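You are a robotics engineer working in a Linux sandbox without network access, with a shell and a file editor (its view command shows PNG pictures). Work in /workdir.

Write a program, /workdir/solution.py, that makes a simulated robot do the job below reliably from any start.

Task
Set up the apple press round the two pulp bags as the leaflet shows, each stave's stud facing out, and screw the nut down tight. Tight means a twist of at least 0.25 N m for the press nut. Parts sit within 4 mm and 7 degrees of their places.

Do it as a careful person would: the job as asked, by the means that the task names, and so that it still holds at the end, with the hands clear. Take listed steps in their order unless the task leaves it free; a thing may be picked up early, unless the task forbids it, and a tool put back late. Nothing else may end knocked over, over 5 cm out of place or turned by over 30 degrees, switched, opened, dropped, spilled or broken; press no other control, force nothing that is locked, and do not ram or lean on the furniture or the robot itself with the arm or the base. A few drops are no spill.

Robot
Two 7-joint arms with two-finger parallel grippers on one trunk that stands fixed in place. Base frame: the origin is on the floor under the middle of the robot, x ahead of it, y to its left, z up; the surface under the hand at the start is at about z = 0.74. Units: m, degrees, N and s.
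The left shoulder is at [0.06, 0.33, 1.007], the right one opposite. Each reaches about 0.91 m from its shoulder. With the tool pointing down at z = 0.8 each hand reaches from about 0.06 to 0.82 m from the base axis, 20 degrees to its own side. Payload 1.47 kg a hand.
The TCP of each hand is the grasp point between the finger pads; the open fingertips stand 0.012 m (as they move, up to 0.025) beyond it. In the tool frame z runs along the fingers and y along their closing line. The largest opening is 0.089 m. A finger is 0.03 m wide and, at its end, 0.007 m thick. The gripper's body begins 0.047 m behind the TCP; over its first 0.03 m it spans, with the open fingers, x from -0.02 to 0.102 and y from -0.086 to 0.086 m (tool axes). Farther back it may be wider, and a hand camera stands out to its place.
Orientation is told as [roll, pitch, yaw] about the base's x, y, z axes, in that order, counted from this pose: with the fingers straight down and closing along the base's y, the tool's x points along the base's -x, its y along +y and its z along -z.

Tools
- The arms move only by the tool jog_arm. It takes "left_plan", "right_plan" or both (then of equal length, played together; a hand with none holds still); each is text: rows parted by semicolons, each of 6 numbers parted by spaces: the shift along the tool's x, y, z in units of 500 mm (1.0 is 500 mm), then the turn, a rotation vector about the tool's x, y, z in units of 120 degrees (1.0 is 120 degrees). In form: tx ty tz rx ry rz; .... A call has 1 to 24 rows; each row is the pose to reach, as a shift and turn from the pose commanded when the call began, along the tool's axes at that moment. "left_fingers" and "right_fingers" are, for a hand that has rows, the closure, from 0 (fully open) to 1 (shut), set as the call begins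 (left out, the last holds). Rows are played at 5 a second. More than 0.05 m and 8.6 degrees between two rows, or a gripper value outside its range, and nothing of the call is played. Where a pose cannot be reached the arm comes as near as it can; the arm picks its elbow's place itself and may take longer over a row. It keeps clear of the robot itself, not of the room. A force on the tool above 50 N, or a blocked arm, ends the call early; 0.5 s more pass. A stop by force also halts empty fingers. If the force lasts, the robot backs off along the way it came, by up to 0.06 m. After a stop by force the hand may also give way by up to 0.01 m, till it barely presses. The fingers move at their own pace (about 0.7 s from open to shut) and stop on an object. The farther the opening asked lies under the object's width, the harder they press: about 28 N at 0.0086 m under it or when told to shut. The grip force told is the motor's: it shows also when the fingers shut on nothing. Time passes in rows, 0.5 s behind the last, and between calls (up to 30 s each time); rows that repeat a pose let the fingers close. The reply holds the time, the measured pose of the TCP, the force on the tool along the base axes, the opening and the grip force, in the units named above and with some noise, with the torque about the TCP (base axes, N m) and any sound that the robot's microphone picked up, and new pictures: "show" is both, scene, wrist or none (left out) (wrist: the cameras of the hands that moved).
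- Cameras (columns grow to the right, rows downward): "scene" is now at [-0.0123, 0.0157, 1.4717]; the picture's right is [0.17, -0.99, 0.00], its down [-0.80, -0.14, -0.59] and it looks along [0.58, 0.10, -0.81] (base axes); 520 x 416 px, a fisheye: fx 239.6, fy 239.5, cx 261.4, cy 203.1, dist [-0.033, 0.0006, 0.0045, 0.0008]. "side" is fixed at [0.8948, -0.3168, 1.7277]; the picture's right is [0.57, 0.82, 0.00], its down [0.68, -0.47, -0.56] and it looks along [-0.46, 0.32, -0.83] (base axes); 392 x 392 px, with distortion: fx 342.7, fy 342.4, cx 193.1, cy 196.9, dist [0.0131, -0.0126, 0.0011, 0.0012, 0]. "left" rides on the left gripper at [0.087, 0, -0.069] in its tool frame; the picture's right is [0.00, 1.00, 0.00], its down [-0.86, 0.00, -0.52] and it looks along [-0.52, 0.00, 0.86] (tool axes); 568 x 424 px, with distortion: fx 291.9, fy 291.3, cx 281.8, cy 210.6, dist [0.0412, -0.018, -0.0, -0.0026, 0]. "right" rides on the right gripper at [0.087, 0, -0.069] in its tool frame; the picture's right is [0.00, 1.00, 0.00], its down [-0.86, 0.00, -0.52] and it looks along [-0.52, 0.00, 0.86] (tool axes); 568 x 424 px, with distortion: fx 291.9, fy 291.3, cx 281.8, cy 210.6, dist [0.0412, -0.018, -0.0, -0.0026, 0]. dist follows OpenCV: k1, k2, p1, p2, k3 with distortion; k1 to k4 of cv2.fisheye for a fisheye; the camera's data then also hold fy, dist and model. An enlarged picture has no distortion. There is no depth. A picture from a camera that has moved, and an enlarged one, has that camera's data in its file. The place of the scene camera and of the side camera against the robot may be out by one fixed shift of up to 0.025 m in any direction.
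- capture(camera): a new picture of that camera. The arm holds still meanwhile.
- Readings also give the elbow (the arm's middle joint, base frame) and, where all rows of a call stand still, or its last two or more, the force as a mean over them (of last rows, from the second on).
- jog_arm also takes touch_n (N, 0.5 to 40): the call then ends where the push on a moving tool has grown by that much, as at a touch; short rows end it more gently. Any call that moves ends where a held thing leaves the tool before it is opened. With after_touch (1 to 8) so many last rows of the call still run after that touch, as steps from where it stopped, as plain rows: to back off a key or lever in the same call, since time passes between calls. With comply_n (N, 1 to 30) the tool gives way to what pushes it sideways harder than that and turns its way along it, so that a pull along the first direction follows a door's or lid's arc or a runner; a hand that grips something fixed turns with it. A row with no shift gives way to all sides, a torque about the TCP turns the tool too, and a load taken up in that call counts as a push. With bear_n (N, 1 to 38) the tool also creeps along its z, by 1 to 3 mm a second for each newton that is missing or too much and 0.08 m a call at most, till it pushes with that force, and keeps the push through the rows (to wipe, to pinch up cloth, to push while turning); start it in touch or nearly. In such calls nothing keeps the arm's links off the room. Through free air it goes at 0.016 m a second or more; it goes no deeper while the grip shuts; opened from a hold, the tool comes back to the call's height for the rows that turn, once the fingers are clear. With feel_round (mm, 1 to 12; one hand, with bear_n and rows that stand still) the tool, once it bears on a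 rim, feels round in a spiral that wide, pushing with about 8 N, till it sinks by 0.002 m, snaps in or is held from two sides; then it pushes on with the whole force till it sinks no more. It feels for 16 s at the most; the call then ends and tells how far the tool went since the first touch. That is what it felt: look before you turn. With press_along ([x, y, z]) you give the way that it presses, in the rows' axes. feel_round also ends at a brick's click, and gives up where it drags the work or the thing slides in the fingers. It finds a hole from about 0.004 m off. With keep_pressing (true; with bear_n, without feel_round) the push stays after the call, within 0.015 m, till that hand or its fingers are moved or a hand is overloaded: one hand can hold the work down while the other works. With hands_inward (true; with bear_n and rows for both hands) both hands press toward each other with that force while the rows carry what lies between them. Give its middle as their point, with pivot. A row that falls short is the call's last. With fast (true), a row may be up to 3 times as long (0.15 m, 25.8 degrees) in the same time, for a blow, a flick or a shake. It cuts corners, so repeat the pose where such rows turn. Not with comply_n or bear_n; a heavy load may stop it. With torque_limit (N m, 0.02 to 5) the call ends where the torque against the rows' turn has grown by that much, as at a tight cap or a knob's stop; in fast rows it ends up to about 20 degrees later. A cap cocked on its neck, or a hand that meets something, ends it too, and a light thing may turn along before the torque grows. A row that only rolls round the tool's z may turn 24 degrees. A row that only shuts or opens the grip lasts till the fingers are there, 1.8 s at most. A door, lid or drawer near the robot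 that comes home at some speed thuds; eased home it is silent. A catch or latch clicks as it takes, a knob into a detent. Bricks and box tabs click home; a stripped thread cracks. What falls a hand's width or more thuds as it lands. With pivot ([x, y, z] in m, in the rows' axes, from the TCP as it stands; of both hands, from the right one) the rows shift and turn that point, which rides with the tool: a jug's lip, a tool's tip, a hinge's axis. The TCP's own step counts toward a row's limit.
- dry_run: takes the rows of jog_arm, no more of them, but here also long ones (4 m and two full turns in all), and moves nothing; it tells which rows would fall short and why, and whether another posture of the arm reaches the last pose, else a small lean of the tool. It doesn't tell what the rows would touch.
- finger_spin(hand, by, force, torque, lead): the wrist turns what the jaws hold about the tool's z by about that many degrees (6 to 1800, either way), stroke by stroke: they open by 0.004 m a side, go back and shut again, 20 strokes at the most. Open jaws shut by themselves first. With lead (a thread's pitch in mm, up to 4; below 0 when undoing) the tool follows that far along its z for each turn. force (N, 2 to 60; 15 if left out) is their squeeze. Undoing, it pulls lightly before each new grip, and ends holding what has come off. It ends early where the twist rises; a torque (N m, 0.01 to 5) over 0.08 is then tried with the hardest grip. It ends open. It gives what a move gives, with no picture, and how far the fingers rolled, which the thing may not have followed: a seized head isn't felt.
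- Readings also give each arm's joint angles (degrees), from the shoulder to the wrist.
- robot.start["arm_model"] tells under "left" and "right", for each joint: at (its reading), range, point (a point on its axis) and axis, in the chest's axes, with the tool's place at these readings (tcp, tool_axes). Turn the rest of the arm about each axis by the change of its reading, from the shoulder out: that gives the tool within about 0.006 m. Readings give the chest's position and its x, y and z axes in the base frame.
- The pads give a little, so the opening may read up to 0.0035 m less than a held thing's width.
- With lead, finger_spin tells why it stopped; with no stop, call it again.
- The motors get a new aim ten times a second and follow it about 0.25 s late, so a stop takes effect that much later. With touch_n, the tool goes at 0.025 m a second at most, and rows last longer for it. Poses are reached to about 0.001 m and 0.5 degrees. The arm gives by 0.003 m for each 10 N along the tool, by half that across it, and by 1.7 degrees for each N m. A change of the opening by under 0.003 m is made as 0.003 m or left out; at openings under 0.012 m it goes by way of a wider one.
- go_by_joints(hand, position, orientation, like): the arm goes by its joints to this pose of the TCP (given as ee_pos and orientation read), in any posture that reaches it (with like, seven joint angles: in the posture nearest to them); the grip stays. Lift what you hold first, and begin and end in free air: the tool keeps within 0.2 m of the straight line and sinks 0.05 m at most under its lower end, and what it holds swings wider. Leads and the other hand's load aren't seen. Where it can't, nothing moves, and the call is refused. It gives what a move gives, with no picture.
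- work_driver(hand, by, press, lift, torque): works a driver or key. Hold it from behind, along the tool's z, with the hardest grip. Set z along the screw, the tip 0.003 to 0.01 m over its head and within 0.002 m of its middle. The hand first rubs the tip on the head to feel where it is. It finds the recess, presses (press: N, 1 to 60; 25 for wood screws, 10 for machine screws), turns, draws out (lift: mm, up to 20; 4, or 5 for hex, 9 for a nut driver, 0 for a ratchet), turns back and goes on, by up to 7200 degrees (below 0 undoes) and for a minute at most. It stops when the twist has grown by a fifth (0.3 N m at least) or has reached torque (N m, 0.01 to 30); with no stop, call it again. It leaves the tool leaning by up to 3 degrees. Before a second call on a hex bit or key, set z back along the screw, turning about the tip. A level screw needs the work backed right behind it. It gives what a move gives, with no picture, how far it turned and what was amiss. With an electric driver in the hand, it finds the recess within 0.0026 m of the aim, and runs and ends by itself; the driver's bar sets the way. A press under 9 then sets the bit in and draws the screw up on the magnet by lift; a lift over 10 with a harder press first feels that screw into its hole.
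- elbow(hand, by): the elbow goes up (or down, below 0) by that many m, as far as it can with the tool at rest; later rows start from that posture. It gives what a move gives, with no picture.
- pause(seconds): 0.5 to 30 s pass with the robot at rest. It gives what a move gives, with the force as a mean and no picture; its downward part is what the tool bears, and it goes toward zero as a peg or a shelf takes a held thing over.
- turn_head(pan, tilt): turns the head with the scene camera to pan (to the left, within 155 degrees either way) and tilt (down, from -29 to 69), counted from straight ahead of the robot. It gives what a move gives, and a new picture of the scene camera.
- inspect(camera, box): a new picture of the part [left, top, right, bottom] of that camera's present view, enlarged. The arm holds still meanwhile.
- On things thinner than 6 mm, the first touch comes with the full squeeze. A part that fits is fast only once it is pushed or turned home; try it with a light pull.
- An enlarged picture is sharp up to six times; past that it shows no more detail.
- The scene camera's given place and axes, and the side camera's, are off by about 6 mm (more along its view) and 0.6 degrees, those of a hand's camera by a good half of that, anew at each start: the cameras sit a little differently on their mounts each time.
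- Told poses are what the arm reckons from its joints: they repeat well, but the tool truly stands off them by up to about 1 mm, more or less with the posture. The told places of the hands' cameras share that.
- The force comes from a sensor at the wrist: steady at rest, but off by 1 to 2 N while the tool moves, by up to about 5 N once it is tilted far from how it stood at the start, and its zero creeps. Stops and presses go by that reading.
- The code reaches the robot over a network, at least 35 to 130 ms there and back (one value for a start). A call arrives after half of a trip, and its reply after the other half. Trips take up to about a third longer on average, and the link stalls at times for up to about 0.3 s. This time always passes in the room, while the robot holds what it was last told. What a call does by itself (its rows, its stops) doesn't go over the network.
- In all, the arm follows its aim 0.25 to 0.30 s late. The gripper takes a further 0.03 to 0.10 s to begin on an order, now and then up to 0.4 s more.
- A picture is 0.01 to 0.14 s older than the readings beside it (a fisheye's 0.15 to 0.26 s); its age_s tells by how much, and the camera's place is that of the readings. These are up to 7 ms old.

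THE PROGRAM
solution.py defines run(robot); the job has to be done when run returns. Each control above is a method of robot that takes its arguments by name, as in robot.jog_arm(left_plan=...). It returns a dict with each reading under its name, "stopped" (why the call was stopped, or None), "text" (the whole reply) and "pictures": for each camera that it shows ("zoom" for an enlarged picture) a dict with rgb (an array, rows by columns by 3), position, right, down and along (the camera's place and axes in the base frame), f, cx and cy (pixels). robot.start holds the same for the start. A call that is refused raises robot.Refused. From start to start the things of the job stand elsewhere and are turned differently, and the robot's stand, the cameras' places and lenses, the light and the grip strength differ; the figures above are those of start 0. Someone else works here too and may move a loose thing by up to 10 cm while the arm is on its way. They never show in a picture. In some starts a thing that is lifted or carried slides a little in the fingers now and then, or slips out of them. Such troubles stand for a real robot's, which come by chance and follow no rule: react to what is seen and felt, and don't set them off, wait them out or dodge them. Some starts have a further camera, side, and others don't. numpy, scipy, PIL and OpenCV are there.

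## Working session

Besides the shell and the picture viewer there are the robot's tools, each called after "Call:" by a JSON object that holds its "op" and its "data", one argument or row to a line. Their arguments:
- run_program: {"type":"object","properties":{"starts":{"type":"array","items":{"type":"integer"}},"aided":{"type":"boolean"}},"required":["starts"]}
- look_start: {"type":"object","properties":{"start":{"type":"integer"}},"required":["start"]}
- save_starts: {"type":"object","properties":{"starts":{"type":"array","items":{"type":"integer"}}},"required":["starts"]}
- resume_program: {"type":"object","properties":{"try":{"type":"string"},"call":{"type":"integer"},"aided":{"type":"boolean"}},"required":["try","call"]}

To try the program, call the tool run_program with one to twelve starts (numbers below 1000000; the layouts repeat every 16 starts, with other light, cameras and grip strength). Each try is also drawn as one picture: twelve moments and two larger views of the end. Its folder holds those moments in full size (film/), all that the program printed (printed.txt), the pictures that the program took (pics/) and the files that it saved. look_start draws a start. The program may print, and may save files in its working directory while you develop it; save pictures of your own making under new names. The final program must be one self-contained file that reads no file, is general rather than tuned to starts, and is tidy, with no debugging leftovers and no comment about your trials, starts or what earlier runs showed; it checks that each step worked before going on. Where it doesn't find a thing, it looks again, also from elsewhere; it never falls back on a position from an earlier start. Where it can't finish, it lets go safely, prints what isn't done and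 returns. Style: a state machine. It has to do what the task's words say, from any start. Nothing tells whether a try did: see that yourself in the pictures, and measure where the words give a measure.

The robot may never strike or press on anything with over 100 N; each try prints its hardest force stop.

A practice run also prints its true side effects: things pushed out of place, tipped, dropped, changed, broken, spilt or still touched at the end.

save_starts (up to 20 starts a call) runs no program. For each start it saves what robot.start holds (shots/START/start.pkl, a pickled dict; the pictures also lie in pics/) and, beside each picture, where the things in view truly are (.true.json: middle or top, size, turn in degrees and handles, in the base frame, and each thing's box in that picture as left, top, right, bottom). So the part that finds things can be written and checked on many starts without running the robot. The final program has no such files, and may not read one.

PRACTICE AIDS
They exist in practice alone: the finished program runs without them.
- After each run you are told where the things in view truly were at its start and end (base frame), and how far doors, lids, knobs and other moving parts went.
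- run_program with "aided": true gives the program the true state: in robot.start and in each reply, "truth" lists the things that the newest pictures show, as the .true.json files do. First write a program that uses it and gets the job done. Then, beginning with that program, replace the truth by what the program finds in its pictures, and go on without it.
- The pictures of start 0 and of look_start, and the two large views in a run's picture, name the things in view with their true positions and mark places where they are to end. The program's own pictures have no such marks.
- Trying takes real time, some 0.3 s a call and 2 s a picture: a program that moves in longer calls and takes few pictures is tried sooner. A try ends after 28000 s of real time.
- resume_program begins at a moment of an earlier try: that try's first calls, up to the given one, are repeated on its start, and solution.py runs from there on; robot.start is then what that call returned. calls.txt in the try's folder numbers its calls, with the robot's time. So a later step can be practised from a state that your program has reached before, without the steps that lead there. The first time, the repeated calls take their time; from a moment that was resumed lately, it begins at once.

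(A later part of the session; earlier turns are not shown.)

```bash
cd /workdir && cat src/g_arms.py
```

```text
# ---------------------------------------------------------------- the arms

DOWN = pose(np.diag([-1.0, 1.0, -1.0]))
DETOURS = sorted(itertools.product((0, -0.1, -0.2, 0.1), (0, -0.12, 0.12), (0.0, 0.06, 0.14, 0.24)), key=np.linalg.norm)
SIDEWAYS = level(circle(1, 8), 0)
SLIDES = [shift(*by) @ turn(Y, angle) for angle in (0, 6, -6, 13, -13, 21, -21, 30, -30)
          for by in np.array([(0, 0, 0), (0, 0, 7), (7, 0, 0), (-7, 0, 0)]) * MM]
FREE, CRUISE = 25 * MM, TABLE + 0.09


class NoWay(Setback):
    """An arm can't go where it is wanted, and stands still in free air."""


class Chain:
    """An arm's kinematics, worked out for many postures at once (radians)."""

    STIFFNESS = np.array([0.1, 0.1, 1, 0, 0.3, 0, 0.05])

    def __init__(self, start, side):
        model = start['arm_model'][side]
        chest = pose(np.transpose(start['chest axes']), start['chest position'])
        self.tool = chest @ pose(np.transpose(model['tool_axes']), model['tcp'])
        self.at, (self.low, self.high) = np.radians(model['at']), np.radians(model['range']).T
        self.points = np.vstack([place(chest, model['point']), self.tool[:3, 3]])
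        self.axes = unit(np.array(model['axis']) @ chest[:3, :3].T)
        self.crosses = np.array([np.cross(np.eye(3), axis) for axis in self.axes])

    def forward(self, q):
        """The tool's poses, and a point on each joint's axis with that axis."""
        angle = (q - self.at)[..., None, None]
        turns = np.eye(3) + np.sin(angle) * self.crosses + (1 - np.cos(angle)) * (self.crosses @ self.crosses)
        tools = np.tile(shift(self.points[0]), (len(q), 1, 1))
        points, axes = np.empty((2, len(q), 7, 3))
        R, p = tools[:, :3, :3], tools[:, :3, 3]
        for j in range(7):
            points[:, j], axes[:, j] = p, R @ self.axes[j]
            R = R @ turns[:, j]
            p = p + R @ (self.points[j + 1] - self.points[j])
        tools[:, :3, :3], tools[:, :3, 3] = R @ self.tool[:3, :3], p
        return tools, points, axes

    def crowding(self, q):
        """How far each joint is inside the margin at its range's ends, with its sign."""
        return np.maximum(0, q - self.high + 0.45) - np.maximum(0, self.low + 0.45 - q)

    def strain(self, q):
        return (self.STIFFNESS * q ** 2 + 20 * self.crowding(q) ** 2).sum(-1)

    def solve(self, goals, q, steps=30):
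        """Easy postures near q that reach the goals, and whether they do."""
        for step in range(steps):
            tools, points, axes = self.forward(q)
            spin = Rotation.from_matrix(goals[:, :3, :3] @ tools[:, :3, :3].transpose(0, 2, 1)).as_rotvec()
            miss = np.hstack([goals[:, :3, 3] - tools[:, :3, 3], 0.3 * spin])
            rates = np.concatenate([np.cross(axes, tools[:, None, :3, 3] - points), 0.3 * axes], 2)
            late = step >= steps - 6
            ease = (0 if late else -0.3) * (self.STIFFNESS * q + 5 * self.crowding(q))
            square = rates.transpose(0, 2, 1) @ rates + (1e-5 if late else 1e-3) * np.eye(6)
            wanted = miss - np.einsum('nj,njk->nk', ease, rates)
            change = ease + (rates @ np.linalg.solve(square, wanted[..., None]))[..., 0]
            q = q + change / np.maximum(1, abs(change).max(1, keepdims=True) / 0.4)
            q = np.clip(q, self.low + 0.05, self.high - 0.05)
        span = np.linalg.norm(points[:, 5] - points[:, 1], axis=1)
        return q, (np.linalg.norm(miss, axis=1) < MM) & (span < 0.635)

    def postures(self, goals, near):
        """For each goal the best posture and its cost, which is infinite where it is out of reach."""
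        goals = np.array(goals).reshape(-1, 4, 4)
        wrist = goals[:, :3, 3] - 0.2 * goals[:, :3, 2] - self.points[0]
        seeds = np.tile([[0, 0, 0, 1.7, 0, 1.4, roll] for roll in (-2.0, 0, 2.0)] + [near], (len(goals), 1, 1))
        seeds[:, :3, 0] = self.axes[0, 2] * np.arctan2(wrist[:, 1:2], wrist[:, :1])
        q, reached = self.solve(np.repeat(goals, 4, 0), seeds.reshape(-1, 7))
        cost = np.where(reached, self.strain(q) + 0.15 * abs(q - near).max(1), np.inf).reshape(-1, 4)
        return q.reshape(-1, 4, 7)[np.arange(len(goals)), cost.argmin(1)], cost.min(1)

    def bones(self, q):
        """Points along the middle of the arm from the shoulder to the wrist."""
        points = self.forward(q)[1][:, [1, 3, 4, 6]]
        share = np.linspace(0, 1, 6)[:, None, None, None]
        return np.concatenate(points[:, :-1] * (1 - share) + points[:, 1:] * share, axis=1)


def line(start, goal, step=0.04, angle=7.5):
    """Poses in even steps on the straight way to the goal."""
    x = untwist(inverse(start) @ goal)
    count = int(max(np.linalg.norm(x[:3]) / step, np.degrees(np.linalg.norm(x[3:])) / angle)) + 1
    return [start @ twist(x * k / count) for k in range(1, count + 1)]


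def paced(poses, step=0.045, angle=8.0):
    """Rows along a path that start and end gently."""
    lengths = [max(d / step, a / angle) for d, a in map(apart, poses, poses[1:])]
    marks = np.concatenate([[0], np.cumsum(lengths)])
    rows, done, pace = [], 0.0, 0.0
    while done < marks[-1] - 1e-9:
        pace = min(1.0, pace + 0.4, max(0.08, 0.6 * (marks[-1] - done)))
        done = min(done + pace, marks[-1])
        k = min(np.searchsorted(marks, done) - 1, len(lengths) - 1)
        rows.append(poses[k] @ twist(untwist(inverse(poses[k]) @ poses[k + 1]) * (done - marks[k]) / lengths[k]))
    return rows + [poses[-1]]


def finely(poses, step=0.006):
    return [poses[0], *joined(*[line(a, b, step, 3) for a, b in zip(poses, poses[1:])])]


class Mover:
    """A gripper at some opening with what it carries, and the things that both have to keep off."""

    def __init__(self, opening, things, load=()):
        self.things, self.moving = things, [(gripper(whole_mm(opening)), np.eye(4)), *load]

    def room(self, tool, within, floor=TABLE):
        """The least room all round at a pose of the tool, up to `within`."""
        for solids, hold in self.moving:
            T = tool @ hold
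            within = gap(solids, T, self.things, min(within, place(T, solids.corners)[:, 2].min() - floor))
        return within

    def is_free(self, tool):
        """Whether a pose is in free air, where the arm may move fast and by its joints."""
        return self.room(tool, FREE, CRUISE) >= FREE

    def is_clear(self, path, margin, growth=0.2, floor=TABLE):
        """Whether a path keeps the margin, or gains on the room at its ends where that is less."""
        ends = [(T[:3, 3], self.room(T, margin, floor)) for T in (path[0], path[-1])]
        for k in sorted(range(len(path)), key=lambda k: (k % 4 != 1, k)):
            need = min(margin, *(room - MM + growth * np.linalg.norm(path[k][:3, 3] - at) for at, room in ends))
            if self.room(path[k], margin, floor) < need:
                return False
        return True

    def ways_out(self, T):
        """Ways from a pose into free air, the plainest first: straight up, or first some other way."""
        if self.is_free(T):
            yield [T]
        aslant = [unit(Z + aside * way) for aside in (0.35, 1, 8) for way in SIDEWAYS]
        for growth, ways in ((0.15, [Z, -T[:3, 2]]), (0, [Z, -T[:3, 2]]), (0.15, aslant), (0, aslant)):
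            for way in ways:
                if not self.is_clear([*finely([T, shift(way * 0.024) @ T], 0.004), T], 0.003, growth):
                    continue
                for distance in (0,) if way is Z else (0.03, 0.05, 0.08):
                    bend = shift(way * distance) @ T
                    out = next(filter(self.is_free, (raised(bend, h) for h in np.arange(0, 0.23, 0.015))), None)
                    if out is not None and self.is_clear(finely([T, bend, out]), 0.003, growth):
                        yield [T, out] if way is Z else [T, bend, out]
                        break


class Arm:
    """One arm with its gripper and camera. It plans its ways round what the bench knows of."""

    def __init__(self, robot, side, bench):
        self.robot, self.side, self.bench = robot, side, bench
        self.sign = 1 if side == 'left' else -1
        self.other = self.held = self.hold = self.width = None
        self.read(robot.start)
        self.chain, self.camera = Chain(robot.start, side), Camera(robot.start['pictures'][side], self.tool)
        self.home = self.camera.aimed((0.36, self.sign * 0.52, 1.17), (0.40, self.sign * 0.48, TABLE), 180)

    def read(self, reply):
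        def reading(name):
            return np.array(reply[f'{self.side}_{name}'], float)
        axes = Rotation.from_euler('xyz', reading('orientation'), degrees=True).as_matrix()
        self.tool = pose(axes, reading('ee_pos')) @ DOWN
        self.joints = np.radians(reading('joint angles'))
        self.opening, self.force, self.moment = float(reading('opening')), reading('contact_force'), reading('moment')
        if self.held:
            self.held.pose = self.tool @ self.hold

    def take(self, part, width):
        self.held, self.hold, self.width = part, inverse(self.tool) @ part.pose, width

    def grips(self, width):
        return width - 4.5 * MM < self.opening < width + 3.5 * MM

    def call(self, control, **arguments):
        try:
            reply = getattr(self.robot, control)(**arguments)
        except self.robot.Refused as refusal:
            raise NoWay(f'{control} was refused: {refusal}') from refusal
        self.read(reply)
        self.other.read(reply)
        for arm in (self, self.other):
            if arm.held and arm.opening < 4 * MM:
                lost, arm.held = arm.held, None
                self.bench.parts.remove(lost)
                raise Setback(f'the {lost.kind.name} left the {arm.side} hand')
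        return reply

    def play(self, rows, opening=None, **options):
        """Plays poses as rows; tells why they were stopped, if they were."""
        if opening is not None:
            options[f'{self.side}_fingers'] = float(np.clip(1 - opening / FULL_OPENING, 0, 1))
        base = self.tool
        for first in range(0, len(rows), 24):
            steps = [untwist(inverse(base) @ row) / np.repeat([0.5, np.radians(120)], 3)
                     for row in rows[first:first + 24]]
            options[f'{self.side}_plan'] = ';'.join(' '.join(f'{v:.6f}' for v in step) for step in steps)
            stopped = self.call('jog_arm', **options)['stopped']
            if stopped:
                return stopped
            base = rows[first + len(steps) - 1]
        return None

    def move(self, *goals, speed=0.2, **options):
        """Moves on straight lines through the goals, in free air."""
        stopped = self.play(paced([self.tool, *goals], speed / 5), **options)
        if stopped or apart(self.tool, goals[-1])[0] > 6 * MM:
            raise Setback(f'the {self.side} arm did not get there ({stopped})')

    def feel(self, goal, force, step=5 * MM, **options):
        """Moves slowly towards the goal; tells whether it touched something on the way."""
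        return bool(self.play(line(self.tool, goal, step, 2), touch_n=force, **options))

    def fingers(self, opening):
        self.play([self.tool], opening)

    def picture(self, target=None, radius=None):
        """A picture of everything in sight, or an enlarged one of a ball round the target."""
        if target is None:
            taken = self.robot.capture(camera=self.side)['pictures'][self.side]
        else:
            window = self.camera.window(self.tool, target, radius)
            taken = self.robot.inspect(camera=self.side, box=window)['pictures']['zoom']
        return View(taken, self.camera, self.tool, self.opening)

    @property
    def body(self):
        return gripper(whole_mm(self.opening)), self.tool

    def mover(self, opening=None):
        things = self.bench.bodies(self.held) + [self.other.body]
        load = [(self.held.shape, self.hold)] if self.held else []
        return Mover(self.opening if opening is None else opening, things, load)

    def links_are_free(self, postures, other_posture=None):
        """Whether the links keep off the things on the bench and, if its posture is given, the other arm."""
        bones = self.chain.bones(postures).reshape(-1, 3)
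        if other_posture is not None:
            others = self.other.chain.bones(other_posture[None])[0]
            tools = self.chain.forward(postures)[0]
            hands = np.vstack([tools[:, :3, 3] - 0.08 * tools[:, :3, 2], bones])
            if np.linalg.norm(hands[:, None] - others, axis=2).min() < 0.15:
                return False
        return bones[:, 2].min() > TABLE + 0.09 and all(
            solids.nearest(place(inverse(T), bones), 0.08) >= 0.08 for solids, T in self.bench.bodies())

    def trace(self, poses, posture):
        """The posture in which the arm ends if it follows the poses from the given one; None if it can't."""
        for T in poses:
            (posture,), (reached,) = self.chain.solve(T[None], posture[None], 6)
            if not reached:
                return None
        return posture

    def way_out(self, mover, T, posture):
        """The first of a mover's ways out that the arm can follow, with its last posture."""
        for way in itertools.islice(mover.ways_out(T), 24):
            if (last := self.trace(way, posture)) is not None:
                return way, last
        return None

    def can_swing(self, mover, first, last):
        postures = np.linspace(first, last, int(abs(last - first).max() / 0.05) + 2)
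        path = self.chain.forward(postures)[0]
        ends = path[[0, -1], :3, 3]
        off_line = np.linalg.norm(path[:, :3, 3] - np.linspace(*ends, len(path)), axis=1).max()
        return (path[:, 2, 3].min() > ends[:, 2].min() - 0.045 and off_line < 0.19
                and self.links_are_free(postures, self.other.joints) and mover.is_clear(path, FREE - 2 * MM, 0, CRUISE))

    def route(self, goal, posture):
        """Legs to the goal: a pose each, with a posture where the arm is to go by its joints."""
        mover = self.mover()
        if mover.room(goal, MM) < MM or not self.links_are_free(posture[None], self.other.joints):
            return None
        if abs(posture - self.joints).max() < 0.3 and apart(self.tool, goal)[0] < 0.1:
            if mover.is_clear(finely([self.tool, goal]), 0.012):
                return [(goal, None)]
        leave, arrive = self.way_out(mover, self.tool, self.joints), self.way_out(mover, goal, posture)
        if not leave or not arrive:
            return None
        vias = self.vias(mover, leave[1], arrive[1])
        if vias is None:
            return None
        way_out, way_in = ([(T, None) for T in way] for way in (leave[0][1:], arrive[0][-2::-1]))
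        return [*way_out, *vias, (arrive[0][-1], arrive[1]), *way_in]

    def vias(self, mover, first, last):
        """Up to two poses, with their postures, by way of which the arm can swing between two postures."""
        if self.can_swing(mover, first, last):
            return []
        halfway = np.linspace(first, last, 9)[[4, 2, 6, 0, 8]]
        vias = np.array([shift(by) @ T for by in DETOURS for T in self.chain.forward(halfway)[0]])
        postures, reached = self.chain.solve(vias, np.tile(halfway, (len(DETOURS), 1)), 10)
        starts, ends = [], []
        for via in zip(vias[reached], postures[reached]):
            if mover.room(via[0], 0.04, CRUISE) >= 0.04:
                from_first, to_last = self.can_swing(mover, first, via[1]), self.can_swing(mover, via[1], last)
                if from_first and to_last:
                    return [via]
                starts += [via] if from_first else []
                ends += [via] if to_last else []
        for one, two in itertools.product(starts[::len(starts) // 6 + 1], ends[::len(ends) // 6 + 1]):
            if self.can_swing(mover, one[1], two[1]):
                return [one, two]
        return None

    def swing(self, goal, posture):
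        angles = Rotation.from_matrix((goal @ DOWN)[:3, :3]).as_euler('xyz', degrees=True)
        stopped = self.call('go_by_joints', hand=self.side, position=goal[:3, 3].tolist(),
                            orientation=angles.tolist(), like=np.degrees(posture).tolist())['stopped']
        if stopped:
            raise Setback(f'the {self.side} arm was stopped ({stopped})')

    def is_at(self, goal):
        distance, angle = apart(self.tool, goal)
        return distance < 2 * MM and angle < 1

    def follow(self, legs):
        for goal, posture in legs:
            if posture is not None:
                self.swing(goal, posture)
            elif not self.is_at(goal):
                self.move(goal, speed=0.12)

    def travel(self, goals, costs=0.0, postures=None):
        """Goes to the easiest of the goals that it can get to, and returns its index."""
        if postures is None:
            postures, strains = self.chain.postures(goals, self.joints)
            costs = costs + strains
        costs = costs + np.zeros(len(goals))
        for k in np.argsort(costs)[:min(10, np.isfinite(costs).sum())]:
            with contextlib.suppress(NoWay):
                if postures[k] is not None and (legs := self.route(goals[k], postures[k])):
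                    self.follow(legs)
                    return k
        raise NoWay(f'the {self.side} arm has no clear way')

    def leave(self):
        """Gets out into free air; by feel and straight up where the known things leave no way."""
        if found := self.way_out(self.mover(), self.tool, self.joints):
            self.follow([(T, None) for T in found[0]])
        elif self.feel(raised(self.tool, 0.12), 12):
            raise Setback(f'the {self.side} hand is caught')

    def ease_in(self, way, opening):
        """Follows a way, by feel where the room gets scarce; tells how far short of its end it stopped."""
        mover, path = self.mover(opening), finely([self.tool, *way], 0.005)
        near = next((k for k, T in enumerate(path) if mover.room(T, 0.012) < 0.012), len(path) - 1)
        if near > 6:
            self.move(*path[1:near], opening=opening)
        elif abs(self.opening - opening) > 3 * MM:
            self.fingers(opening)
        self.play(path[near * (near > 6):], touch_n=6)
        return apart(self.tool, way[-1])[0]

    def grip(self, part, width):
        """Shuts the fingers on a part, which leaves the other hand if that has it."""
        opening = self.opening
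        self.fingers(0)
        if not self.grips(width):
            self.fingers(opening)
            raise Setback(f'the {self.side} hand missed the {part.kind.name}')
        self.other.held = None
        self.take(part, width)

    def release(self, opening):
        self.held = None
        self.fingers(opening)

    def measure_load(self, view):
        """Finds in a view how the held part sits in the fingers, in which it may have slid or turned."""
        part, closing = self.held, abs(self.hold[1, :3])
        allowed = spread(*4 - 3.2 * closing, *1.5 + 7 * closing)
        blockers = self.bench.bodies(part) + [self.body] * (view.camera is not self.camera)

        def best(slides):
            return max((Fit(part.shape, self.tool @ slide @ self.hold, [view], allowed, blockers=blockers)
                        for slide in slides), key=lambda fit: fit.quality)
        fit = best([np.eye(4)])
        if fit.quality < part.kind.sure + 0.1:
            fit = best(SLIDES)
        if fit.quality < part.kind.sure - 0.1:
            raise Setback(f'the {part.kind.name} cannot be made out in the {self.side} hand')
        part.pose = fit.pose
        self.take(part, self.width)

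    @property
    def is_home(self):
        return apart(self.tool, self.home)[0] < 0.11

    def go_home(self):
        if not self.is_home:
            self.travel([self.home, raised(self.home, 0.08), shift(0.1, 0, 0) @ self.home], np.arange(3))

    def ready_to_look(self):
        self.other.go_home()
        if self.opening < FULL_OPENING - 3 * MM:
            self.leave()
            if self.mover(FULL_OPENING).room(self.tool, 5 * MM) < 5 * MM:
                self.go_home()
            self.fingers(FULL_OPENING)

    def aim(self, eye, target, yaw):
        """Brings the camera to a point, turned by about yaw; tells whether it could get there."""
        asides = np.array([0, 30, -30, 60, -60, 120, -120, 180])
        try:
            self.travel([self.camera.aimed(eye, target, yaw + aside) for aside in asides], abs(asides) / 20)
        except NoWay:
            return False
        return True

    def look(self, target, sights, distance, costs=0.0):
        """Turns the camera to a target along any of the lines of sight, which point away from it."""
        eyes = [target + distance * unit(sight) for sight in sights]
        goals = [self.camera.aimed(eye, target, yaw) for eye in eyes for yaw in range(0, 360, 30)]
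        mover = self.mover()
        blocked = [0 if mover.is_free(goal) else np.inf for goal in goals]
        return self.travel(goals, np.repeat(costs + np.zeros(len(sights)), 12) + blocked) // 12
```

```bash
cd /workdir && cat src/h_plans.py
```

```text
# ---------------------------------------------------------------- planning

# Each plan names the arm and the part, and the pose and posture in which the tool is to act.
Pick = collections.namedtuple('Pick', 'arm part tool posture way opening grasp')
Drag = collections.namedtuple('Drag', 'arm part tool posture way opening by')
Placing = collections.namedtuple('Placing', 'arm part tool posture opening seat place')
HandOver = collections.namedtuple('HandOver', 'arm part tool posture grasp taker_posture')

PASSING_SLACK, STAND_OFF = 7 * MM, 0.06
STROKE = [turn(Z, a) for a in range(0, 181, 20)]


def cheapest(options, work_out, enough=4):
    """The best cost and plan from options that each begin with what they cost at the least.

    `work_out` takes the rest of an option and gives what it adds to that cost with the plan, or None.
    """
    best = np.inf, None
    for cost, *option in sorted(options, key=lambda option: option[0]):
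        if cost >= best[0] or not enough:
            break
        if found := work_out(*option):
            best, enough = min(best, (cost + found[0], found[1]), key=lambda pair: pair[0]), enough - 1
    return best


@contextlib.contextmanager
def supposing(part, T):
    """Takes a part to be elsewhere for a while."""
    before, part.pose = part.pose, T
    try:
        yield
    finally:
        part.pose = before


def points_down(tool, within):
    return -tool[2, 2] > np.cos(np.radians(within))


def finger_room(part, grasp, things):
    """The tool's pose and the opening with the most room for a grasp, and the cost of what they lack."""
    def room(short, slack):
        tool = backed(part.pose @ grasp.pose, short)
        if place(tool, fingers(whole_mm(grasp.width)).corners)[:, 2].min() < TABLE + 0.8 * MM:
            return 0
        return min(Mover(grasp.width + 2 * by, things).room(tool, 4 * MM, 0) for by in (slack, 0))

    def work_out(short, slack):
        if (found := room(short, slack)) >= MM:
            return 0.25 * (4 - found / MM), (backed(part.pose @ grasp.pose, short), grasp.width + 2 * slack)
        return None
    slacks = part.kind.slack
    if room(grasp.short, slacks[-1]) < MM:
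        return np.inf, None
    return cheapest([((0.08 * short + 0.2 * (slacks[0] - slack)) / MM, short, slack)
                     for short in np.unique(np.linspace(0, grasp.short, 4)) for slack in slacks], work_out)


def can_pass(tool, width, grasp):
    """Whether a hand can come to a grasp while the other holds the part at `tool`, and that one can then leave."""
    hands = [(raised(tool, 2), width + 2 * PASSING_SLACK), (raised(grasp.pose, 2), grasp.width + 2 * PASSING_SLACK)]
    return all(Mover(opening, [(gripper(whole_mm(other_opening)), U)]).room(backed(T, by), 0.007) >= 0.007
               for by in np.linspace(0, STAND_OFF, 4) for (T, opening), (U, other_opening) in (hands, hands[::-1]))


class Planner:
    """Finds ways to take, pass and put down parts. Each method gives a cost and a plan, or infinity and None."""

    def __init__(self, bench, arms):
        self.bench, self.arms, self.failed = bench, arms, []

    def reaches(self, arm, tools):
        """For each pose of the tool a posture and its cost, which is higher where much the same has failed."""
        postures, costs = arm.chain.postures(tools, arm.joints)
        for T in self.failed:
            differences = abs(np.reshape(tools, (-1, 4, 4)) - T)
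            costs += 1.5 * ((differences[:, :3, 3].max(1) < 0.012) & (differences[:, :3, :3].max((1, 2)) < 0.2))
        return zip(postures, costs)

    def approach(self, arm, part, grasp, posture):
        """Works out a pick by one grasp: the way in for the open hand, and a way out with the part."""
        things = self.bench.bodies(part)
        cost, found = finger_room(part, grasp, things)
        if not found or not arm.links_are_free(posture[None]):
            return None
        tool, opening = found
        way_in = arm.way_out(Mover(opening, things + [part.body]), tool, posture)
        load = [] if part.seat is not None else [(part.shape, inverse(tool) @ part.pose)]
        way_out = way_in and arm.way_out(Mover(grasp.width, things, load), tool, posture)
        if not way_out:
            return None
        cost += 0.2 * (len(way_in[0]) > 2) + 0.8 * (len(way_out[0]) > 2)
        return cost, Pick(arm, part, tool, way_in[1], way_in[0][::-1], opening, grasp)

    def pick(self, parts, seats):
        """Taking one of the parts for one of the seats, or with no seats to lay it aside."""
        @functools.cache
        def seating_cost(arm, grasp):
            return self.seating(arm, parts[0].kind, inverse(grasp.pose), grasp.width, seats, None)[0]

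        def onward_cost(arm, part, grasp):
            if grasp in part.kind.setting and seating_cost(arm, grasp) < np.inf:
                return seating_cost(arm, grasp)
            if part.kind is STAVES:
                for taking in STAVE_TOPS:
                    if can_pass(grasp.pose, grasp.width, taking) and seating_cost(arm.other, taking) < np.inf:
                        return 1.2
                if any(can_pass(grasp.pose, grasp.width, taking) for taking in STAVE_BOTTOMS):
                    return 3
            return 8

        def work_out(arm, part, grasp, posture):
            found = self.approach(arm, part, grasp, posture)
            return found and (found[0] + (onward_cost(arm, part, grasp) if seats else 0), found[1])
        ways = [(part, grasp) for part in parts for grasp in part.kind.grasps if points_down(part.pose @ grasp.pose, 60)]
        tools, options = [part.pose @ grasp.pose for part, grasp in ways], []
        for arm in self.arms if ways else ():
            for (part, grasp), tool, (posture, cost) in zip(ways, tools, self.reaches(arm, tools)):
                cost += grasp.cost + 1 + tool[2, 2] - 8 * (part.middle[2] - TABLE) - 0.3 * arm.other.is_home
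                options.append((cost, arm, part, grasp, posture))
        return cheapest(options, work_out, 8)

    def seating(self, arm, kind, hold, width, seats, part):
        """Putting a part that an arm holds so into one of the seats."""
        things = self.bench.bodies(part)

        def work_out(seat, T, tool, posture):
            slacks = [(min(Mover(width + 2 * by, things).room(tool, 3 * MM) for by in (slack, 0)), slack)
                      for slack in (5 * MM, 4 * MM, 3 * MM)]
            room, slack = max(slacks, key=lambda pair: pair[0] + 0.4 * pair[1])
            path = [tool @ turned for turned in (STROKE if kind is NUTS else STROKE[:1])]
            if room < MM or not arm.links_are_free(posture[None]) or arm.trace(path, posture) is None:
                return None
            over = tool @ hold @ shift(kind.entry) @ inverse(hold)
            way_in = arm.way_out(Mover(width, things, [(kind.shape, hold)]), over, posture)
            if not way_in or not arm.way_out(Mover(width + 2 * slack, things + [(kind.shape, tool @ hold)]), tool, posture):
                return None
            return 0.3 * (3 - room / MM), Placing(arm, part, tool, posture, width + 2 * slack, seat, T)
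        places = [(seat, T, self.bench.press.pose @ T @ inverse(hold)) for seat in seats for T in kind.seats[seat]]
        places = [(seat, T, tool) for seat, T, tool in places if points_down(tool, 45)]
        found = self.reaches(arm, [tool for _, _, tool in places]) if places else ()
        return cheapest([(cost + 0.25 * seats.index(seat), seat, T, tool, posture)
                         for (seat, T, tool), (posture, cost) in zip(places, found)], work_out, 3)

    def hand_over(self, giver, seats):
        """Passing a stave so that the other hand has it by its top end or, failing that, by its bottom end."""
        part, taker, held_at = giver.held, giver.other, inverse(giver.hold)
        things = self.bench.bodies(part)
        tops = [(grasp.cost + self.seating(taker, STAVES, inverse(grasp.pose), grasp.width, seats, part)[0], grasp)
                for grasp in STAVE_TOPS if can_pass(held_at, giver.width, grasp)]
        takings = sorted([pair for pair in tops if pair[0] < np.inf], key=lambda pair: pair[0])[:6]
        end = np.eye(4) if takings else turn(X, 180)
        takings = takings or [(grasp.cost, grasp) for grasp in STAVE_BOTTOMS if can_pass(held_at, giver.width, grasp)][:8]
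        if not takings:
            return np.inf, None
        middle = self.bench.press.pose[:3, 3]
        spots = [shift(middle + [-0.1, y, 0.21]) @ turn(Z, taker.sign * towards) @ turn(Y, lean) @ roll @ end
                 for y in (0.19, -0.19) for towards in (60, 90, 120) for lean in (0, 25, 50, 75) for roll in turns(30)]
        if part.stud_seen:
            spots.append(part.pose)
        gives = [(cost - 0.6 * giver.is_at(T @ held_at), T, posture)
                 for T, (posture, cost) in zip(spots, self.reaches(giver, [T @ held_at for T in spots]))]
        pairs = list(itertools.product(sorted(gives, key=lambda give: give[0])[:90], takings))
        takes = self.reaches(taker, [T @ grasp.pose for (_, T, _), (_, grasp) in pairs])

        def work_out(T, posture, grasp, taker_posture):
            for arm, tool, joints in ((giver, T @ held_at, posture), (taker, T @ grasp.pose, taker_posture)):
                if not all(Mover(0.05, things, [(STAVE, inverse(tool) @ T)]).is_free(backed(tool, by))
                           for by in (0, STAND_OFF)) or arm.trace([backed(tool, STAND_OFF)], joints) is None:
                    return None
            if giver.links_are_free(posture[None], taker_posture) and taker.links_are_free(taker_posture[None], posture):
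                return 0, HandOver(giver, part, T @ held_at, posture, grasp, taker_posture)
            return None
        return cheapest([(give + taking + take, T, posture, grasp, taker_posture)
                         for ((give, T, posture), (taking, grasp)), (taker_posture, take) in zip(pairs, takes)], work_out)

    def free_spots(self, part):
        """The roomiest spots on the bench among the things, each some way from the others."""
        spots = np.mgrid[-0.3:0.3:0.02, -0.6:0.6:0.02].reshape(2, -1).T + self.bench.press.pose[:2, 3]
        spots = spots[self.bench.spans(spots)]
        rooms = np.min([solids.distance(place(inverse(T), level(spots, TABLE + height)))
                        for solids, T in self.bench.bodies(part) for height in (0.005, 0.04)], 0)
        chosen = []
        for spot in spots[np.argsort(-rooms)]:
            if len(chosen) < 16 and all(np.linalg.norm(spot - other) > 0.05 for other in chosen):
                chosen.append(spot)
        return chosen

    def clearing(self, arm, seats):
        """Putting what an arm holds on a free spot from where it can go on to one of the seats."""
        part = arm.held
        things = self.bench.bodies(part)

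        def work_out(T, tool, posture):
            opening = arm.width + 2 * part.kind.slack[0]
            room = Mover(opening, things, [(part.shape, arm.hold)]).room(tool, 0.03, 0)
            if room < 0.006 or Mover(opening, ()).room(tool, MM) < 0 or not arm.links_are_free(posture[None]):
                return None
            with supposing(part, T):
                onward = min(self.pick([part], seats)[0], 12) if seats else 0
            return 60 * (0.03 - room) + onward, Placing(arm, part, tool, posture, opening, None, T)
        places = [on_table(*spot, yaw) @ Rest(part.shape, 1, 1, stance).pose for spot in self.free_spots(part)
                  for stance in part.kind.stances for yaw in range(0, 360, 30)]
        places = [T for T in places if points_down(T @ inverse(arm.hold), 55)]
        tools = [T @ inverse(arm.hold) for T in places]
        found = self.reaches(arm, tools) if tools else ()
        return cheapest([(cost + 1 + tool[2, 2], T, tool, posture)
                         for T, tool, (posture, cost) in zip(places, tools, found)], work_out, 8)

    def drag(self, parts, seats):
        """Drawing one of the parts, with shut fingers on its top, to where it can be taken."""
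        def work_out(arm, part, tool, posture):
            things = self.bench.bodies(part)
            way_in = Mover(0, things).room(tool, 4 * MM, 0) >= 4 * MM and arm.way_out(Mover(0, things), tool, posture)
            if not way_in or not arm.links_are_free(posture[None]):
                return None
            mover = Mover(0, things, [(part.shape, inverse(tool) @ part.pose)])

            def leads_on(by):
                if mover.is_clear([*finely([tool, shift(by) @ tool]), tool], 3 * MM, 0, 0):
                    with supposing(part, shift(by) @ part.pose):
                        cost = self.pick([part], seats)[0]
                    return cost < np.inf and (cost, Drag(arm, part, tool, way_in[1], way_in[0][::-1], 0, by))
                return None
            ways = [way * length for way in level(circle(1, 16, heading(tool)), 0) for length in (0.02, 0.035, 0.05)]
            best = cheapest([(10 * np.linalg.norm(by) - 40 * mover.room(shift(by) @ tool, 0.025, 0), by)
                             for by in ways if self.bench.spans((part.middle + by)[:2]) or by[:2] @ (
                                 self.bench.press.pose[:2, 3] - part.middle[:2]) > 0], leads_on, 2)
            return best[1] and best
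        tops = [(part, grasp, next(T for T in (raised(part.pose @ grasp.pose, h) for h in np.arange(0, 0.2, 0.002))
                                   if Mover(0, [part.body]).room(T, MM, 0) >= MM))
                for part in parts for grasp in part.kind.grasps
                if points_down(part.pose @ grasp.pose, 12) and np.ptp(place(part.pose, part.shape.corners)[:, 2]) < 0.045]
        return cheapest([(cost + grasp.cost, arm, part, tool, posture) for arm in (self.arms if tops else ())
                         for (part, grasp, tool), (posture, cost) in zip(tops, self.reaches(arm, [T for *_, T in tops]))],
                        work_out, 2)
```

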